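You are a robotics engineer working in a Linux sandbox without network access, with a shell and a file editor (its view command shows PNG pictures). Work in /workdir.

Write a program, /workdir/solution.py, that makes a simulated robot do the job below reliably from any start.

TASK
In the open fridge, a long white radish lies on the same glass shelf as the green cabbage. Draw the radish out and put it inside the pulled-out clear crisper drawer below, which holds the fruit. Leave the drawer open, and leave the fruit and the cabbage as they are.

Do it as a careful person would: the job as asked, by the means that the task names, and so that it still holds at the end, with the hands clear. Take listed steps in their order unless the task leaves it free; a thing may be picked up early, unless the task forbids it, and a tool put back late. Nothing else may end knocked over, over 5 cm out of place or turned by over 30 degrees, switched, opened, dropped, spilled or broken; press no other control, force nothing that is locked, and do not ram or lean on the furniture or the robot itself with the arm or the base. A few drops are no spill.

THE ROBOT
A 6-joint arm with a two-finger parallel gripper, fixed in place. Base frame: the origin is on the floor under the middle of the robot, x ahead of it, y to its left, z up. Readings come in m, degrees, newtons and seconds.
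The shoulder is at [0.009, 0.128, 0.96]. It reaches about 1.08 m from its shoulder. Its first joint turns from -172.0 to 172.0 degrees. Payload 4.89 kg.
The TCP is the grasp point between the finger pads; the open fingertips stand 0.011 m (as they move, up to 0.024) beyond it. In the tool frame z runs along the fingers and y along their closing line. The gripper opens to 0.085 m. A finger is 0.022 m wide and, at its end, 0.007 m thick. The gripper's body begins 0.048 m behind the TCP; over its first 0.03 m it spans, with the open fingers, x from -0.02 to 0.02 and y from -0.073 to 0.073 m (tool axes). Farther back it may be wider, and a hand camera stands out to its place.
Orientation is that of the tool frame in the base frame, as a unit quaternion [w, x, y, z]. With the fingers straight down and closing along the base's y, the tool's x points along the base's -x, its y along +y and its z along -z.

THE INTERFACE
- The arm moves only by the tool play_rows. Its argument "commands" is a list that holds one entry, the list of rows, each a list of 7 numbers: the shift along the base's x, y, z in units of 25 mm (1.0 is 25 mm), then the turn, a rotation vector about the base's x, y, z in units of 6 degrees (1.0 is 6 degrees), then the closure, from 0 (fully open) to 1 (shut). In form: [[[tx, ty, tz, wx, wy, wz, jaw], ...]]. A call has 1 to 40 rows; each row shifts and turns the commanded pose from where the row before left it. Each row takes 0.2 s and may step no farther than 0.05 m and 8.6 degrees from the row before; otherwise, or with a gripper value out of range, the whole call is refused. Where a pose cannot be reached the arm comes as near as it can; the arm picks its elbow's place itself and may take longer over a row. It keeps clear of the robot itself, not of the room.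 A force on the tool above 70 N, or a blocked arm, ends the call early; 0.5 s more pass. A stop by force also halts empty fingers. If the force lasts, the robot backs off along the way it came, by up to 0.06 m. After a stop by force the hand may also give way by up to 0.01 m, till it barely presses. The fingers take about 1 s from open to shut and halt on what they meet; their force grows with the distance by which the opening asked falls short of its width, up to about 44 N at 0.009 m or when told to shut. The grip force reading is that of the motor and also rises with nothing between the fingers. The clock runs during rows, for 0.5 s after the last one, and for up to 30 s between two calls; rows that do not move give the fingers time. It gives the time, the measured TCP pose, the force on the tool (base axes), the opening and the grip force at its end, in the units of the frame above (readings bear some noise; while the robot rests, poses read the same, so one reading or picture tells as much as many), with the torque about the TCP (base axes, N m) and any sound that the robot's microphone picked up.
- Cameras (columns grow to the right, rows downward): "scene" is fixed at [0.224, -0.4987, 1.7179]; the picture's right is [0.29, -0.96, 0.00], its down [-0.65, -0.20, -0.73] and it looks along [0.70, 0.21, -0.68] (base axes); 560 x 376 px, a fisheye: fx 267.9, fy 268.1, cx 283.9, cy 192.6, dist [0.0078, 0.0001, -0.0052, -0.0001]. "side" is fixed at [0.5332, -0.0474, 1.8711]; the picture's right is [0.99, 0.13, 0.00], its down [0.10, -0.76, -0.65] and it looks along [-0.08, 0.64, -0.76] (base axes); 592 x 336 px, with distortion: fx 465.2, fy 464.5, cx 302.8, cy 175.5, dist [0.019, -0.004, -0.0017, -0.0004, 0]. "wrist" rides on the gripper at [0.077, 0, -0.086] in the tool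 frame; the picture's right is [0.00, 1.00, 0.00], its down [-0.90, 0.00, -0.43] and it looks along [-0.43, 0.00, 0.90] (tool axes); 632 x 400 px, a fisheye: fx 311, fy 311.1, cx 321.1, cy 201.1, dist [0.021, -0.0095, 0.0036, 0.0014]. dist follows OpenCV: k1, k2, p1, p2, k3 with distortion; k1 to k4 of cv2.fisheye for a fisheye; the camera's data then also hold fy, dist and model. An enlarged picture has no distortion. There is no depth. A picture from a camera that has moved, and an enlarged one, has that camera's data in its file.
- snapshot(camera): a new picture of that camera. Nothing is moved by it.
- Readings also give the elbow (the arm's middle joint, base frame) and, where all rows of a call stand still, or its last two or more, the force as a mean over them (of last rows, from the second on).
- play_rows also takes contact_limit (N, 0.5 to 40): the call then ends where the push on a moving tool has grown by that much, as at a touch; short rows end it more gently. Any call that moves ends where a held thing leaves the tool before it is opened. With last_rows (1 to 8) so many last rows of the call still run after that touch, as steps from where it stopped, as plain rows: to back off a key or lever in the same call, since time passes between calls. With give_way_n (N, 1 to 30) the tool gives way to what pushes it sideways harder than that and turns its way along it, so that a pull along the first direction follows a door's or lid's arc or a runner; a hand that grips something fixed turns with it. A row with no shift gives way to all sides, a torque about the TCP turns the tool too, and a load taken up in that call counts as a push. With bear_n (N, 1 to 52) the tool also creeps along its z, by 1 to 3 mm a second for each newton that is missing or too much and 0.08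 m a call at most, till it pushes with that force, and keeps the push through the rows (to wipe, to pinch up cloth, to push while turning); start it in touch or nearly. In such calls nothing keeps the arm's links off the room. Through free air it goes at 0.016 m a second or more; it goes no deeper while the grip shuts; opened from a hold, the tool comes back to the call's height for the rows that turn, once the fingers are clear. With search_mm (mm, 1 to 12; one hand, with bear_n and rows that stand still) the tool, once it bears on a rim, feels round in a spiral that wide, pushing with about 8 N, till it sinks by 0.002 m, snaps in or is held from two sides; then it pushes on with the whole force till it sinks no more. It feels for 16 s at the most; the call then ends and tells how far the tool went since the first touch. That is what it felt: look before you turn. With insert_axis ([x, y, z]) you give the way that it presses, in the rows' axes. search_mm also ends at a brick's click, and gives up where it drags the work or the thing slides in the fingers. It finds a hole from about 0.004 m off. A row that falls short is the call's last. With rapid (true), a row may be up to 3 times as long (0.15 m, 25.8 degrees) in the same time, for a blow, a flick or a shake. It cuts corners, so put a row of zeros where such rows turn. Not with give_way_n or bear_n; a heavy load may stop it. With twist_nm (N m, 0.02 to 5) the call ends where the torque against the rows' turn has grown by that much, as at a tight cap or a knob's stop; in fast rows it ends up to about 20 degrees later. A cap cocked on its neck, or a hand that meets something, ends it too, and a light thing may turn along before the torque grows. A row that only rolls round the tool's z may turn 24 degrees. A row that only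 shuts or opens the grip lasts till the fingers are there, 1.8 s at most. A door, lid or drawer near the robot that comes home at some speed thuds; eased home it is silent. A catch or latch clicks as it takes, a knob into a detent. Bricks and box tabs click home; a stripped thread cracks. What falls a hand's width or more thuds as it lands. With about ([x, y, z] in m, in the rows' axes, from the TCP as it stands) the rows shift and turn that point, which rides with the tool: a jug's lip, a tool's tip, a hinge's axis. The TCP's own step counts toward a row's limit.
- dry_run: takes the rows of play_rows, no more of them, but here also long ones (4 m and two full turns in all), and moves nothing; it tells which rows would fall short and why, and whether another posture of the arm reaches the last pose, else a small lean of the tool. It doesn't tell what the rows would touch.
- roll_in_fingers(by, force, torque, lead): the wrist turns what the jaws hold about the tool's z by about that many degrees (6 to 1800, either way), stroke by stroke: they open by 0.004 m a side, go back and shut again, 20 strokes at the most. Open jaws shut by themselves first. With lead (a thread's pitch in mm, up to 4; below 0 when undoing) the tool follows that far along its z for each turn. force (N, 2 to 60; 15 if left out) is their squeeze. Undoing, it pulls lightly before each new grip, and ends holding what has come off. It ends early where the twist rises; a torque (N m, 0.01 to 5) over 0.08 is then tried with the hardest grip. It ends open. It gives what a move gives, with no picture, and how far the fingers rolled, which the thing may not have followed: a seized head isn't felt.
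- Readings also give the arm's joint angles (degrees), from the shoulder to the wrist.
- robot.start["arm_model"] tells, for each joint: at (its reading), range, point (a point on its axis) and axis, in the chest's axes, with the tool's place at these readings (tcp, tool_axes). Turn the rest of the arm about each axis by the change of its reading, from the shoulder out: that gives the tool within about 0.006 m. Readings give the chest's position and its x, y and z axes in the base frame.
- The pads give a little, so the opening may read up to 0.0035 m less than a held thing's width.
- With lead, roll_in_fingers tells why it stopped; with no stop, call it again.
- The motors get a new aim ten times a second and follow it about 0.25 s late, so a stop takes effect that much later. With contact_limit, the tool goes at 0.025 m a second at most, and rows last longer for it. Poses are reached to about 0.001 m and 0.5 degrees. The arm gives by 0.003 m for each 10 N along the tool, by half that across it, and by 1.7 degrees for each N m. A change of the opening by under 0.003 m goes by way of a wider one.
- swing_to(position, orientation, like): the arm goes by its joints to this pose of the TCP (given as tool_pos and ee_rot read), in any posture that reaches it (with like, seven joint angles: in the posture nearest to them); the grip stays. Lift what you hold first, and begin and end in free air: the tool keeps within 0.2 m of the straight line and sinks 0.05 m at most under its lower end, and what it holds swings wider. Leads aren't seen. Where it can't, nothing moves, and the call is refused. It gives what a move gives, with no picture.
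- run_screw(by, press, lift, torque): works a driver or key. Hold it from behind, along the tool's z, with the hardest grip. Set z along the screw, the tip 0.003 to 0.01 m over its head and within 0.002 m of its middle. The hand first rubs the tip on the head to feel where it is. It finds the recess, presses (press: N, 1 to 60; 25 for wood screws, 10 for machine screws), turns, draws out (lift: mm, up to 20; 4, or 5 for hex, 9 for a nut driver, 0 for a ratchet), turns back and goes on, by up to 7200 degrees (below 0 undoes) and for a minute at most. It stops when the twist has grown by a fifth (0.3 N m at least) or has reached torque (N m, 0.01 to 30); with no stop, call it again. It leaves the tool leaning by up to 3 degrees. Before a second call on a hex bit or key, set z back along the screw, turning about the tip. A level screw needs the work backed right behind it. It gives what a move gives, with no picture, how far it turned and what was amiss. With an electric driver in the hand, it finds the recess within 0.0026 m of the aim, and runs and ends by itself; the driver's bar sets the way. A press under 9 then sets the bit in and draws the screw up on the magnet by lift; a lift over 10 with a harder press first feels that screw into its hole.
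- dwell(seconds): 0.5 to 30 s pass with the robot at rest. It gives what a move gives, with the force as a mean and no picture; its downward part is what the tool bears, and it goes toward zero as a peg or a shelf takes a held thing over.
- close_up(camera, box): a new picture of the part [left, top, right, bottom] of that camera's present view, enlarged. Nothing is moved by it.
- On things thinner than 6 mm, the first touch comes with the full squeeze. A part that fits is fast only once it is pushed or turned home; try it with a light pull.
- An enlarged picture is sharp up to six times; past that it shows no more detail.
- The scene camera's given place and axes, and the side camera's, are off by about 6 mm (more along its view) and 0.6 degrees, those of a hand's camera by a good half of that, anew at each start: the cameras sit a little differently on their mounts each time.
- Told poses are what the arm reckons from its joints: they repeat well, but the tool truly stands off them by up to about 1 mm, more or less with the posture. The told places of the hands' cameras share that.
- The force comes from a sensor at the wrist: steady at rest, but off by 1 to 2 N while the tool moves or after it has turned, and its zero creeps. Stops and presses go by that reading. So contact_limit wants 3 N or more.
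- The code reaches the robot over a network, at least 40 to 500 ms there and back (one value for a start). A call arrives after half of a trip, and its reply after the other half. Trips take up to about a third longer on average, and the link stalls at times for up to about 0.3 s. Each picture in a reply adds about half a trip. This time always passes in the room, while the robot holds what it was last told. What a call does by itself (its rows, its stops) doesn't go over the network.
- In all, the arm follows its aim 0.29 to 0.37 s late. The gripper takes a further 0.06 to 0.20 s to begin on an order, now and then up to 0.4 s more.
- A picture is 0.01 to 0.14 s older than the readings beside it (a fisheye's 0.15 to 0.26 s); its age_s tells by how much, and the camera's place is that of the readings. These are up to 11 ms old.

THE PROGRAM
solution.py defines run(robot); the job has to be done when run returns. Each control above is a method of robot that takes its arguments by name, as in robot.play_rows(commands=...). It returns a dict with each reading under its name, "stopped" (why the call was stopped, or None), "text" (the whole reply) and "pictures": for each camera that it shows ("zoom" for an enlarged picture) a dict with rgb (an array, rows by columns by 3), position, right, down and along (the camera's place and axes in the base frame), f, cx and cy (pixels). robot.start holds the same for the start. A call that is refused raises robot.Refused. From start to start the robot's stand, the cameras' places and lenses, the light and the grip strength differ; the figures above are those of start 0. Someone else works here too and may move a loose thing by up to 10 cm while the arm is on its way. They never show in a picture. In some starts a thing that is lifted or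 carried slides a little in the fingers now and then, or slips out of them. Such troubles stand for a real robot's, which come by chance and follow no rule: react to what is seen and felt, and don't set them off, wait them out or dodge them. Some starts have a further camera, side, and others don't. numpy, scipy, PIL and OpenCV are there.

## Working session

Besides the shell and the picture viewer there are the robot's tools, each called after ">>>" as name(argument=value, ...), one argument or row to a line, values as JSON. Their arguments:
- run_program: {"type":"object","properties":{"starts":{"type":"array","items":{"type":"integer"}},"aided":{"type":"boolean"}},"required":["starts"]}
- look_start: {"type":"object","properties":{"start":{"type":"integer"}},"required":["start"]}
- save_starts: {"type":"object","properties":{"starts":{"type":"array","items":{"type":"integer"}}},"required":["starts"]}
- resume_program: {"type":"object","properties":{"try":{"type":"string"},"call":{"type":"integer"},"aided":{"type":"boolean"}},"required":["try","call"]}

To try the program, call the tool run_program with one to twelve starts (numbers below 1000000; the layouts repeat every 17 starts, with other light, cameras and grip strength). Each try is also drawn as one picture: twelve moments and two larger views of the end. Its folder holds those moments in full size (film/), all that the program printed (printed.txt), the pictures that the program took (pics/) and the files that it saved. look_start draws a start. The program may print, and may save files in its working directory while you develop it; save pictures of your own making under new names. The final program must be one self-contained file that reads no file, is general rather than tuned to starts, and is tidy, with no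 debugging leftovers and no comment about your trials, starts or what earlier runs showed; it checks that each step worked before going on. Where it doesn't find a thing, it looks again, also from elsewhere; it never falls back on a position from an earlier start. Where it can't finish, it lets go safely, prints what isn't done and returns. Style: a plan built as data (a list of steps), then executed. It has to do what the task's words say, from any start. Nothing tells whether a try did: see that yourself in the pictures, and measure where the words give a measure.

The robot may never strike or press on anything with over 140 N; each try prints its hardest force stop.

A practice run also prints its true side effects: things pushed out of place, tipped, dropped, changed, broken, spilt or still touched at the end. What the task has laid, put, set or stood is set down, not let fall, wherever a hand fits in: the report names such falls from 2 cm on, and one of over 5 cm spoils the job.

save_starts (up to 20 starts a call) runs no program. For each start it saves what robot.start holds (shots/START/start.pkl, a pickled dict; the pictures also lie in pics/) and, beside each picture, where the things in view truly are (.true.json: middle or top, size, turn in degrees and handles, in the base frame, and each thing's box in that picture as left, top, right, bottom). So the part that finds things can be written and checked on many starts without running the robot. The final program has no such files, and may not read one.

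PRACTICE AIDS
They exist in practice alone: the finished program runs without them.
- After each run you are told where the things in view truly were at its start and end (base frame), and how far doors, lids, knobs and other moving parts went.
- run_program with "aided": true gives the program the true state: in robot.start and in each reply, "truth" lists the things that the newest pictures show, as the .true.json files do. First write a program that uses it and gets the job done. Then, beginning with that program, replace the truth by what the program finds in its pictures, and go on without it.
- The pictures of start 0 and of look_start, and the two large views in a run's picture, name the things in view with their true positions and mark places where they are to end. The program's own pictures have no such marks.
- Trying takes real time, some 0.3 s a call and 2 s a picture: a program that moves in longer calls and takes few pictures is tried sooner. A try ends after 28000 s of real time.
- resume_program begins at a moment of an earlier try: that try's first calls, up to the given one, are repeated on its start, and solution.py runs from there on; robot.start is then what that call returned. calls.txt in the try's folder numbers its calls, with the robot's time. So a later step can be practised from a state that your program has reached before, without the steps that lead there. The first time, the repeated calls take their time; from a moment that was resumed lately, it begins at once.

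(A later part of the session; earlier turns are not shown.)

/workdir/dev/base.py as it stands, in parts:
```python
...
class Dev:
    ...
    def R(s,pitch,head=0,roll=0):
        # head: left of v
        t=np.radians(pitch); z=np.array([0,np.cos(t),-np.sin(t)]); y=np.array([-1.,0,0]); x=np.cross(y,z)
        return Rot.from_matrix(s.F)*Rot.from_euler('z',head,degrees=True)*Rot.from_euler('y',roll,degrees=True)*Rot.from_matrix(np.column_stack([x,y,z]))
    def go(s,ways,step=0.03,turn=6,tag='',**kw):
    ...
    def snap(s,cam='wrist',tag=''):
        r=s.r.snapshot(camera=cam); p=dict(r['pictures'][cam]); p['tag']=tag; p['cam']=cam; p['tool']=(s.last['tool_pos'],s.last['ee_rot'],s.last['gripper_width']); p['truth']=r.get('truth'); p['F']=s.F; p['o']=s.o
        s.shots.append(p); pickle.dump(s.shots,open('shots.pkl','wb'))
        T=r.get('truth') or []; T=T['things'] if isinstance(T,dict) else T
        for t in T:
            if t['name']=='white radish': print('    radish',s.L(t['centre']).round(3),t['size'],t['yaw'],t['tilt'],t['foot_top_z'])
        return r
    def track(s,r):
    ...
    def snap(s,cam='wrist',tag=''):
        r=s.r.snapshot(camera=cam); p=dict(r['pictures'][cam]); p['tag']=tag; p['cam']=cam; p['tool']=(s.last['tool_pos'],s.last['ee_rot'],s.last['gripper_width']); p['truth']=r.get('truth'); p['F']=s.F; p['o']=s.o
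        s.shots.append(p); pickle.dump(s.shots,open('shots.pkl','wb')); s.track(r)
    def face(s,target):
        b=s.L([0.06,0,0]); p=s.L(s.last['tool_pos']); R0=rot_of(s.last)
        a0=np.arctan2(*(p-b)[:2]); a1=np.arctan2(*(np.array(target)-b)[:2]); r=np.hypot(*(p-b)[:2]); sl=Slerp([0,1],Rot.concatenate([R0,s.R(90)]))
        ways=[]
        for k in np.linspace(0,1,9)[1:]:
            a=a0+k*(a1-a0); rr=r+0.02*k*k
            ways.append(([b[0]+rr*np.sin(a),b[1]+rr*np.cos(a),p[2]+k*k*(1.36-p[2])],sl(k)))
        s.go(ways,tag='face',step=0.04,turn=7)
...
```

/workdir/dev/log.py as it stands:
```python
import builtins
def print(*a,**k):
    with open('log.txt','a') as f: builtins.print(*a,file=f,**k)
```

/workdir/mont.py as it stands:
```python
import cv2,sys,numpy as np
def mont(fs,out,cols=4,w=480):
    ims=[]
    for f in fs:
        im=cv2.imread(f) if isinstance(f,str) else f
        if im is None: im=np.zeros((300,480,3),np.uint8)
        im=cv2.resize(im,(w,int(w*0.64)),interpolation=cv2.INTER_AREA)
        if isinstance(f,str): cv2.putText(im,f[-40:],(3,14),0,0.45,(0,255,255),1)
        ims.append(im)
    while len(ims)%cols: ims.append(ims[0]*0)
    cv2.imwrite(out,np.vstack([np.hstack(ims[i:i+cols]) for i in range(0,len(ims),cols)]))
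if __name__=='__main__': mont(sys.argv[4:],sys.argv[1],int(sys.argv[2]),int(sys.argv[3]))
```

```bash
cd /workdir; cat > dev/e6.py <<'E'
def run(robot):
    d=Dev(robot); d.track(robot.start)
    d.face([-0.03,0.05,1.36])
    d.go([((0,-0.02,1.36),d.R(40))],tag='a'); d.snap(tag='a')
    d.go([((0,0.02,1.40),d.R(15))],tag='b'); d.snap(tag='b')
    d.go([((0,0.02,1.58),d.R(15))],tag='c'); d.snap(tag='c')
    d.go([((0,-0.02,1.36),d.R(50))],tag='a')
    d.go([((-0.03,0.06,1.25),d.R(70,-90))],tag='d'); d.snap(tag='d')
    d.go([((0.0,0.06,1.2),d.R(55,-90))],tag='e'); d.snap(tag='e')
    d.go([((0.0,0.22,1.2),d.R(55,-90))],tag='f'); d.snap(tag='f')
    d.go([((0.0,0.21,1.08),d.R(60,-90))],tag='g'); d.snap(tag='g')
    d.go([((0.0,0.2,1.22),d.R(60,-90)),((0,-0.1,1.25),d.R(90,0))],tag='h'); d.snap(tag='h')
    d.go([((-0.03,-0.1,1.25),d.R(80,90))],tag='i'); d.snap(tag='i')
E
cat dev/log.py dev/base.py dev/e6.py > solution.py
cat > dev/cam.py <<'E'
import numpy as np,cv2
def proj(p,X):
    c=(np.asarray(X)-p['position'])@np.array([p['right'],p['down'],p['along']]).T
    r=np.hypot(c[...,0],c[...,1])+1e-9; th=np.arctan2(r,c[...,2]); k=p['dist']
    if p['model']=='fisheye': d=th*(1+k[0]*th**2+k[1]*th**4+k[2]*th**6+k[3]*th**8)
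    else: d=np.tan(np.minimum(th,1.2)); d=d*(1+k[0]*d**2+k[1]*d**4)
    return np.stack([p['cx']+p['f']*d*c[...,0]/r,p['cy']+p['fy']*d*c[...,1]/r],-1)
E
cat > dev/wire.py <<'E'
import sys,pickle,cv2,numpy as np
sys.path[:0]=['.','dev']
from cam import proj
from mont import mont
L=[]
def rect(pts,col): 
    for a,b in zip(pts,pts[1:]+pts[:1]): L.append((a,b,col))
U,V,Z0,Z1=0.262,0.105,0.98,1.645
rect([(-U,V,Z0),(U,V,Z0),(U,V,Z1),(-U,V,Z1)],(0,255,255))
for v,z in((0.2965,1.159),(0.2685,1.367),(0.2705,1.495)): L.append(((-0.2565,v,z),(0.2565,v,z),(0,255,0)))
rect([(-0.235,0.025,1.115),(0.235,0.025,1.115),(0.235,0.34,1.115),(-0.235,0.34,1.115)],(255,0,255))
rect([(-0.225,0.037,0.989),(0.225,0.037,0.989),(0.225,0.333,0.989),(-0.225,0.333,0.989)],(255,0,0))
L.append(((-0.25,0,1.122),(0.25,0,1.122),(0,0,255)))
ims=[]
for p in pickle.load(open(sys.argv[1]+'/shots.pkl','rb')):
    if p['tag'] not in sys.argv[2]: continue
    lab=cv2.cvtColor(p['rgb'],cv2.COLOR_RGB2LAB); lab[...,0]=cv2.createCLAHE(4,(4,4)).apply(lab[...,0]); im=cv2.resize(cv2.cvtColor(lab,cv2.COLOR_LAB2BGR),None,fx=1.5,fy=1.5)
    for a,b,col in L:
        for q in proj(p,p['o']+np.linspace(a,b,25)@p['F'].T): cv2.circle(im,tuple(int(x) for x in np.clip(q*1.5,-999,9999)),1,col,-1)
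    ims.append(im)
mont(ims,'m.png',2,948)
E
```

```text
(no output)
```

>>> run_program(
  starts=[0],
  aided=true,
)

```text
start 0: the program ran to its end; ended at 31 s after 20 calls; force stops 0; side effects: none; picture: runs/010_start0/film.png
truly, at the start (base frame, m): white radish middle [0.726, 0.581, 1.198], turned -138.0 degrees; crisper top [0.567, 0.497, 0.989], turned -45.0 degrees; lower right door bin middle [0.574, 0.042, 1.302], turned 72.0 degrees; upper right door bin middle [0.574, 0.042, 1.507], turned 72.0 degrees; upper left door bin middle [0.089, 0.534, 1.432], turned -173.0 degrees; right fridge door middle [0.656, 0.045, 1.337], turned to 117.0 degrees (shut 0.0, open 125.0); orange middle [0.488, 0.412, 1.026], turned 27.0 degrees; apple middle [0.436, 0.459, 1.021], turned -25.0 degrees; orange middle [0.537, 0.358, 1.024], turned 95.0 degrees; left fridge door middle [0.107, 0.613, 1.336], turned to 128.0 degrees (shut 0.0, open 130.0); crisper drawer middle [0.525, 0.455, 1.049], slid to 0.25 (shut 0.0, open 0.25); orange middle [0.363, 0.531, 1.023], turned -45.0 degrees; orange middle [0.595, 0.313, 1.023], turned 165.0 degrees; sealing strip middle [-0.033, 0.537, 1.318], turned to 90.0 degrees (shut 0.0, open 90.0)
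truly, at the end (base frame, m): white radish middle [0.727, 0.581, 1.198], turned -137.0 degrees; crisper top [0.567, 0.497, 0.989], turned -45.0 degrees; orange middle [0.488, 0.412, 1.026], turned 27.0 degrees; apple middle [0.436, 0.459, 1.021], turned -25.0 degrees; orange middle [0.537, 0.358, 1.024], turned 95.0 degrees; crisper drawer middle [0.525, 0.455, 1.049], slid to 0.25 (shut 0.0, open 0.25); orange middle [0.363, 0.531, 1.023], turned -45.0 degrees; orange middle [0.595, 0.313, 1.023], turned 165.0 degrees; lower right door bin middle [0.574, 0.042, 1.302], turned 72.0 degrees; upper left door bin middle [0.089, 0.534, 1.432], turned -173.0 degrees; leaf scrap middle [0.578, 0.452, 0.982], turned -45.0 degrees; lower left door bin middle [0.089, 0.534, 1.077], turned -173.0 degrees; left fridge door middle [0.107, 0.613, 1.336], turned to 128.0 degrees (shut 0.0, open 130.0); leaf crumb middle [0.567, 0.521, 0.982], turned -45.0 degrees; leaf scrap middle [0.641, 0.453, 0.982], turned -45.0 degrees; right fridge door middle [0.656, 0.045, 1.337], turned to 117.0 degrees (shut 0.0, open 125.0)
truly, parts that move: right fridge door turns from 0 (shut) to 125 (open) degrees: 117 at the start, 117 to 117 on the way, 117 at the end; left fridge door turns from 0 (shut) to 130 (open) degrees: 128 at the start, 128 to 128 on the way, 128 at the end; crisper drawer slides from 0 (shut) to 250 (open) mm: 250 at the start, 250 to 250 on the way, 250 at the end; sealing strip turns from 0 (shut) to 90 (open) degrees: 90 at the start, 90 to 90 on the way, 90 at the end; thermostat dial turns from -112 (shut) to 112 (open) degrees: -22.5 at the start, -22.5 to -22.5 on the way, -22.5 at the end
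```

```bash
cd /workdir; cut -c1-200 runs/010_start0/log.txt | grep -E 'stop|leant|short|radish'; python3 dev/wire.py runs/010_start0 acdegh
```

```text
(no output)
```

View /workdir/m.png

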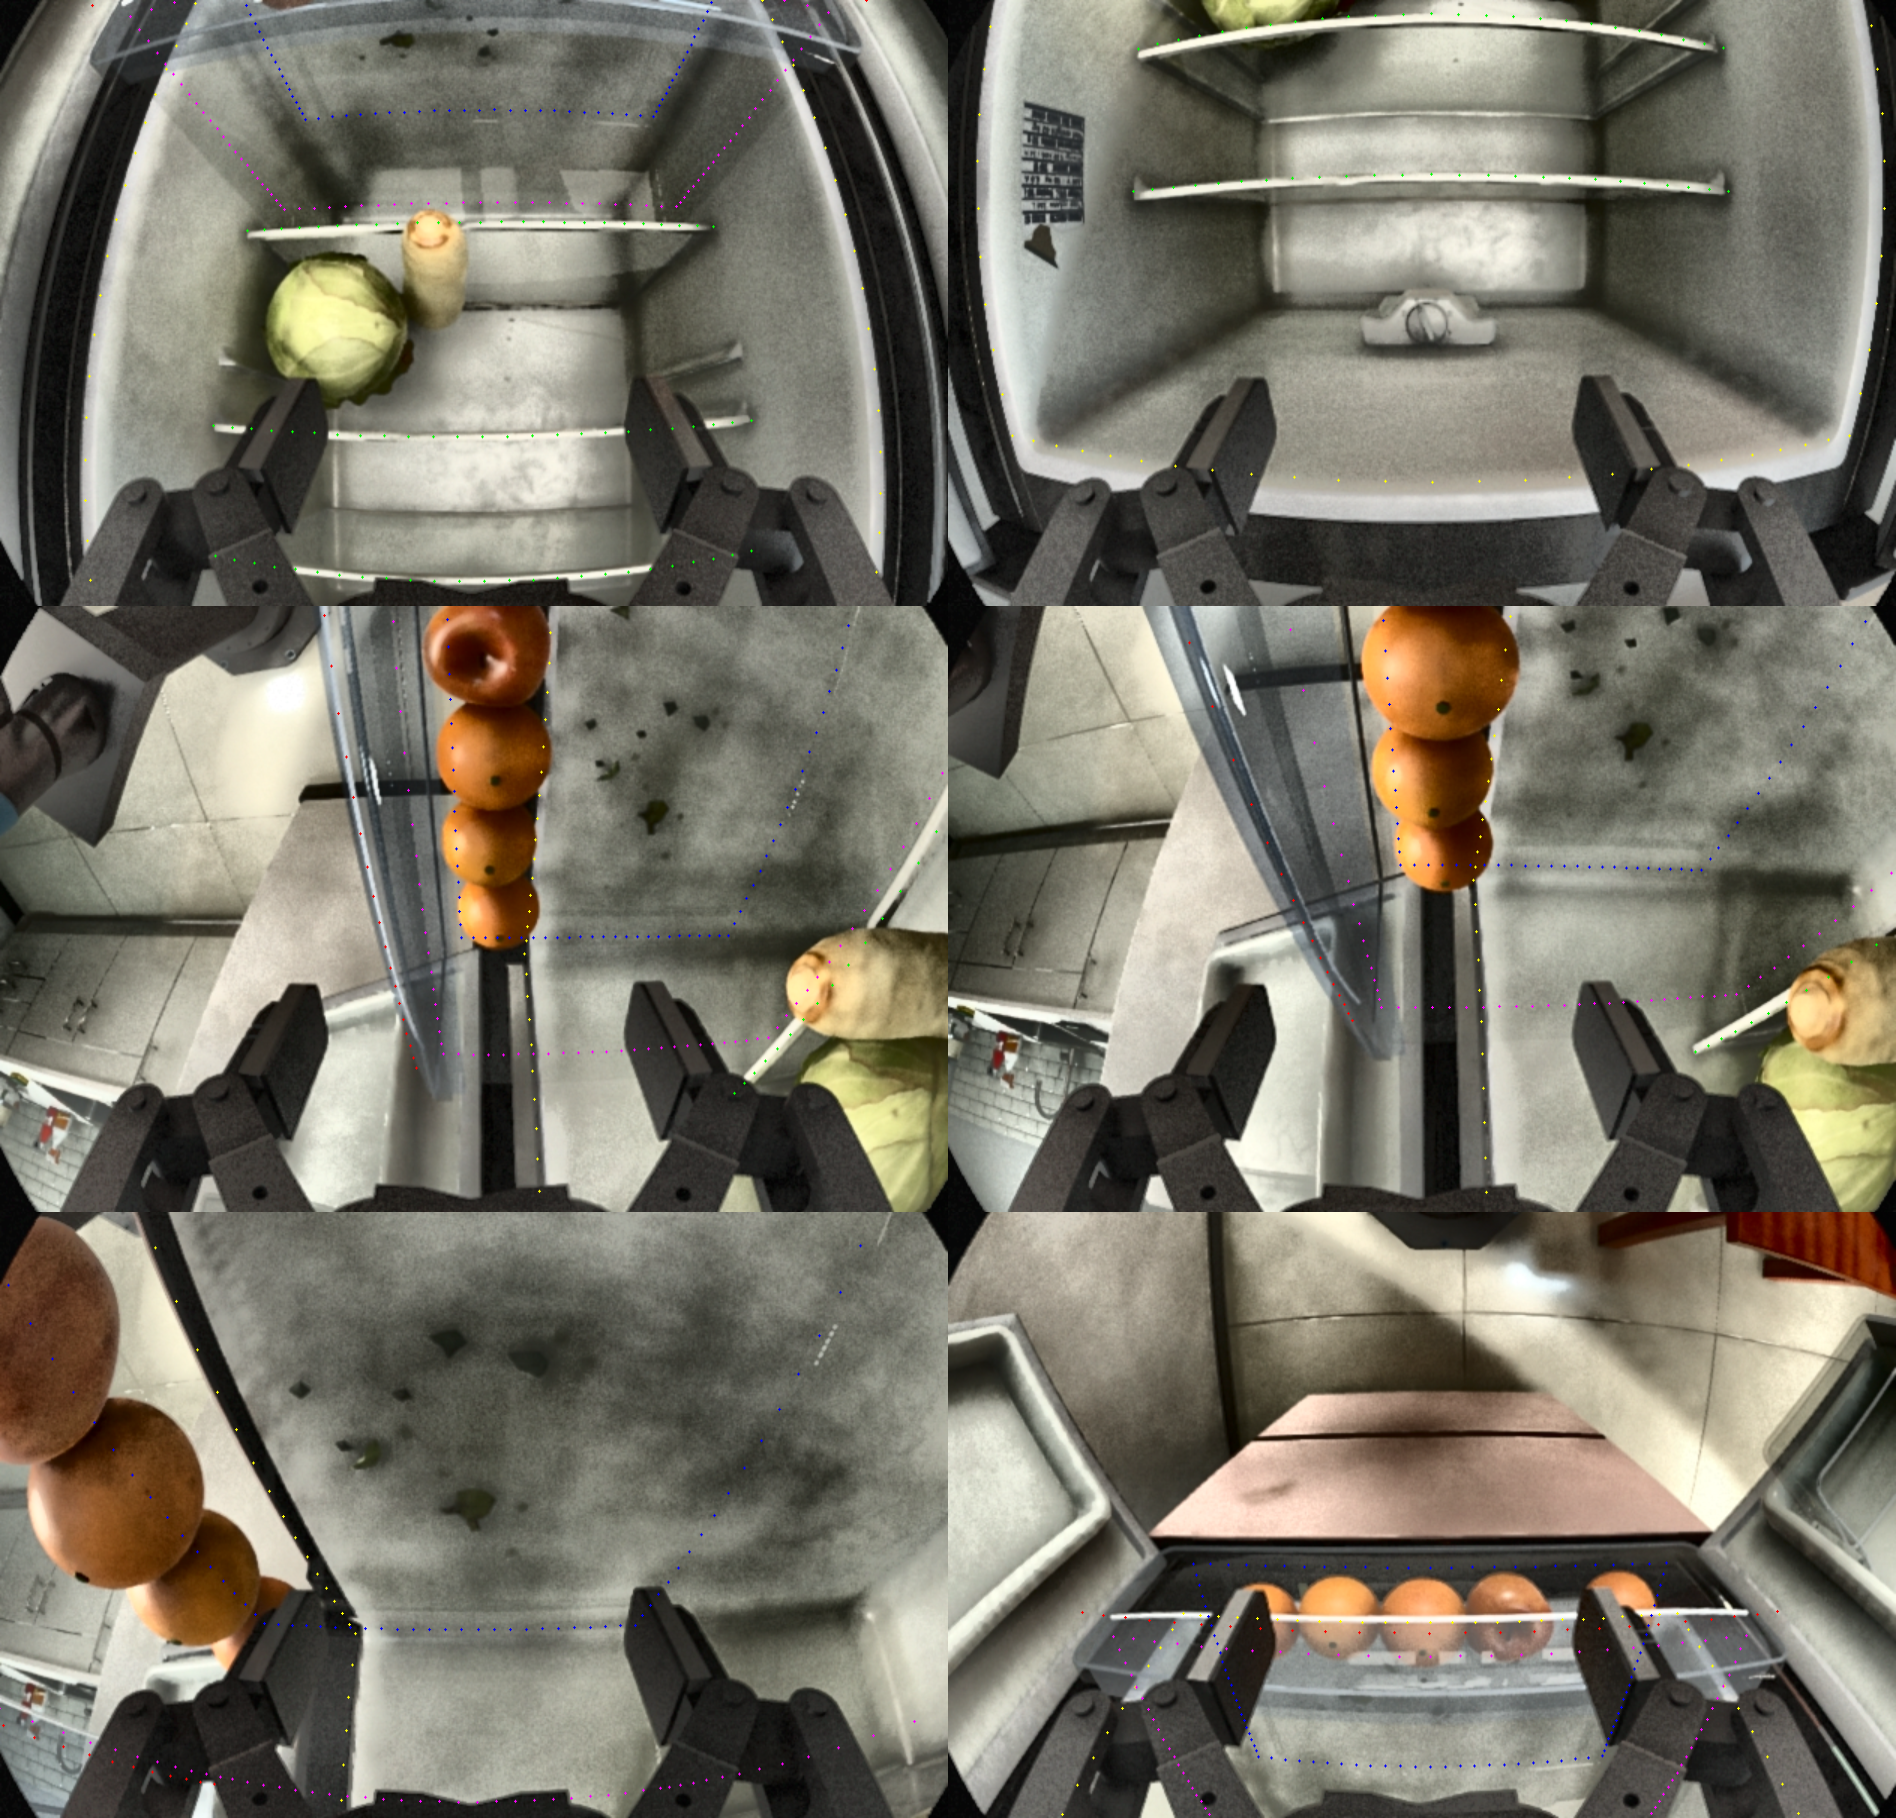

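```bash
cd /workdir; cat > dev/col.py <<'E'
import sys,pickle,cv2,numpy as np,glob
sys.path[:0]=['.','dev']
from cam import proj
from mont import mont
def tint(rgb):
    im=cv2.GaussianBlur(rgb.astype(np.float32),(0,0),1.0); lg=np.log(im+6)
    a=lg[...,0]-lg[...,1]; b=lg[...,1]-lg[...,2]; lit=im[...,1]>0.6*np.median(im[...,1])
    return a-np.median(a[lit]),b-np.median(b[lit]),lg[...,1]
ims=[]
for r in sorted(glob.glob('runs/009_*')):
    S={p['tag']:p for p in pickle.load(open(r+'/shots.pkl','rb'))}
    def at(tag,X):
        p=S[tag]; a,b,l=tint(p['rgb']); x,y=proj(p,p['o']+p['F']@X).astype(int); return '%5.2f,%5.2f'%(np.median(a[y-2:y+3,x-2:x+3]),np.median(b[y-2:y+3,x-2:x+3]))
    print(r[9:].ljust(8),int(np.median(S['l2']['rgb'])),'rad',at('l2',[0.047,0.28,1.23]),at('l2',[0.05,0.38,1.23]),at('l2',[0.062,0.46,1.225]),'drw',at('check',[0,0.196,1.05]),'cab',at('l2',[0.11,0.34,1.29]),at('l2',[0.19,0.31,1.2]),'or',at('face',[0.004,0.069,1.026]),'ap',at('face',[-0.066,0.066,1.02]),'pink',at('face',[0,0.03,0.8]))
    if r[14:] in('0','3','8','9'):
      for tag in('face','l1','l2','pre'):
        a,b,l=tint(S[tag]['rgb']); h=np.degrees(np.arctan2(b,a)); s=np.hypot(a,b)
        hsv=np.dstack([(h*1.2)%180,np.full_like(h,255),np.clip(s*600,0,255)]).astype(np.uint8); ims.append(cv2.cvtColor(hsv,cv2.COLOR_HSV2BGR))
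mont(ims,'m.png',4,440)
E
python3 dev/col.py
```

```text
start0   85 rad  0.09, 0.31  0.10, 0.29  0.09, 0.28 drw  0.08, 0.25 cab -0.00, 0.38 -0.02, 0.23 or  0.25, 0.13 ap  0.05,-0.07 pink  0.16, 0.01
start1   66 rad  0.12, 0.32  0.10, 0.30  0.09, 0.30 drw  0.09, 0.25 cab -0.03, 0.40  0.02, 0.43 or  0.28, 0.14 ap  0.21, 0.00 pink  0.17, 0.02
start10  64 rad  0.08, 0.31  0.08, 0.31  0.08, 0.29 drw  0.08, 0.25 cab -0.01, 0.35 -0.02, 0.36 or  0.26, 0.14 ap  0.16,-0.01 pink  0.19, 0.02
start11  67 rad  0.07, 0.28  0.09, 0.31  0.10, 0.29 drw  0.05, 0.22 cab -0.03, 0.36 -0.00, 0.57 or  0.40, 0.41 ap  0.24,-0.01 pink  0.00,-0.09
start12  66 rad  0.09, 0.32  0.09, 0.32  0.09, 0.29 drw  0.08, 0.25 cab -0.02, 0.36 -0.03, 0.31 or  0.27, 0.15 ap  0.10,-0.04 pink  0.18, 0.01
start13  59 rad  0.08, 0.28  0.10, 0.33  0.09, 0.31 drw  0.05, 0.24 cab -0.02, 0.34  0.01, 0.45 or  0.15, 0.04 ap  0.08,-0.05 pink  0.16, 0.04
start2   52 rad  0.07, 0.28  0.08, 0.28  0.10, 0.28 drw  0.11, 0.27 cab -0.03, 0.38 -0.01, 0.48 or  0.23, 0.10 ap  0.11,-0.02 pink  0.16, 0.03
start3   54 rad  0.07, 0.29  0.09, 0.28  0.08, 0.29 drw  0.05, 0.22 cab -0.02, 0.39  0.02, 0.52 or  0.25, 0.13 ap  0.15,-0.00 pink  0.16, 0.03
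start4   58 rad  0.07, 0.28  0.09, 0.31  0.07, 0.15 drw  0.06, 0.23 cab -0.04, 0.40  0.04, 0.38 or  0.27, 0.16 ap  0.18, 0.01 pink  0.16, 0.02
start7   60 rad  0.08, 0.29  0.09, 0.29  0.08, 0.28 drw  0.09, 0.25 cab -0.01, 0.32 -0.02, 0.33 or  0.26, 0.11 ap  0.13,-0.04 pink  0.18, 0.02
start8   51 rad  0.10, 0.31  0.12, 0.35  0.09, 0.27 drw  0.09, 0.27 cab  0.01, 0.39 -0.01, 0.43 or  0.18, 0.02 ap  0.20,-0.02 pink  0.13, 0.01
start9   52 rad  0.06, 0.29  0.08, 0.30  0.12, 0.31 drw  0.05, 0.23 cab -0.05, 0.38  0.03, 0.41 or  0.13, 0.04 ap  0.09,-0.06 pink  0.15, 0.03
```

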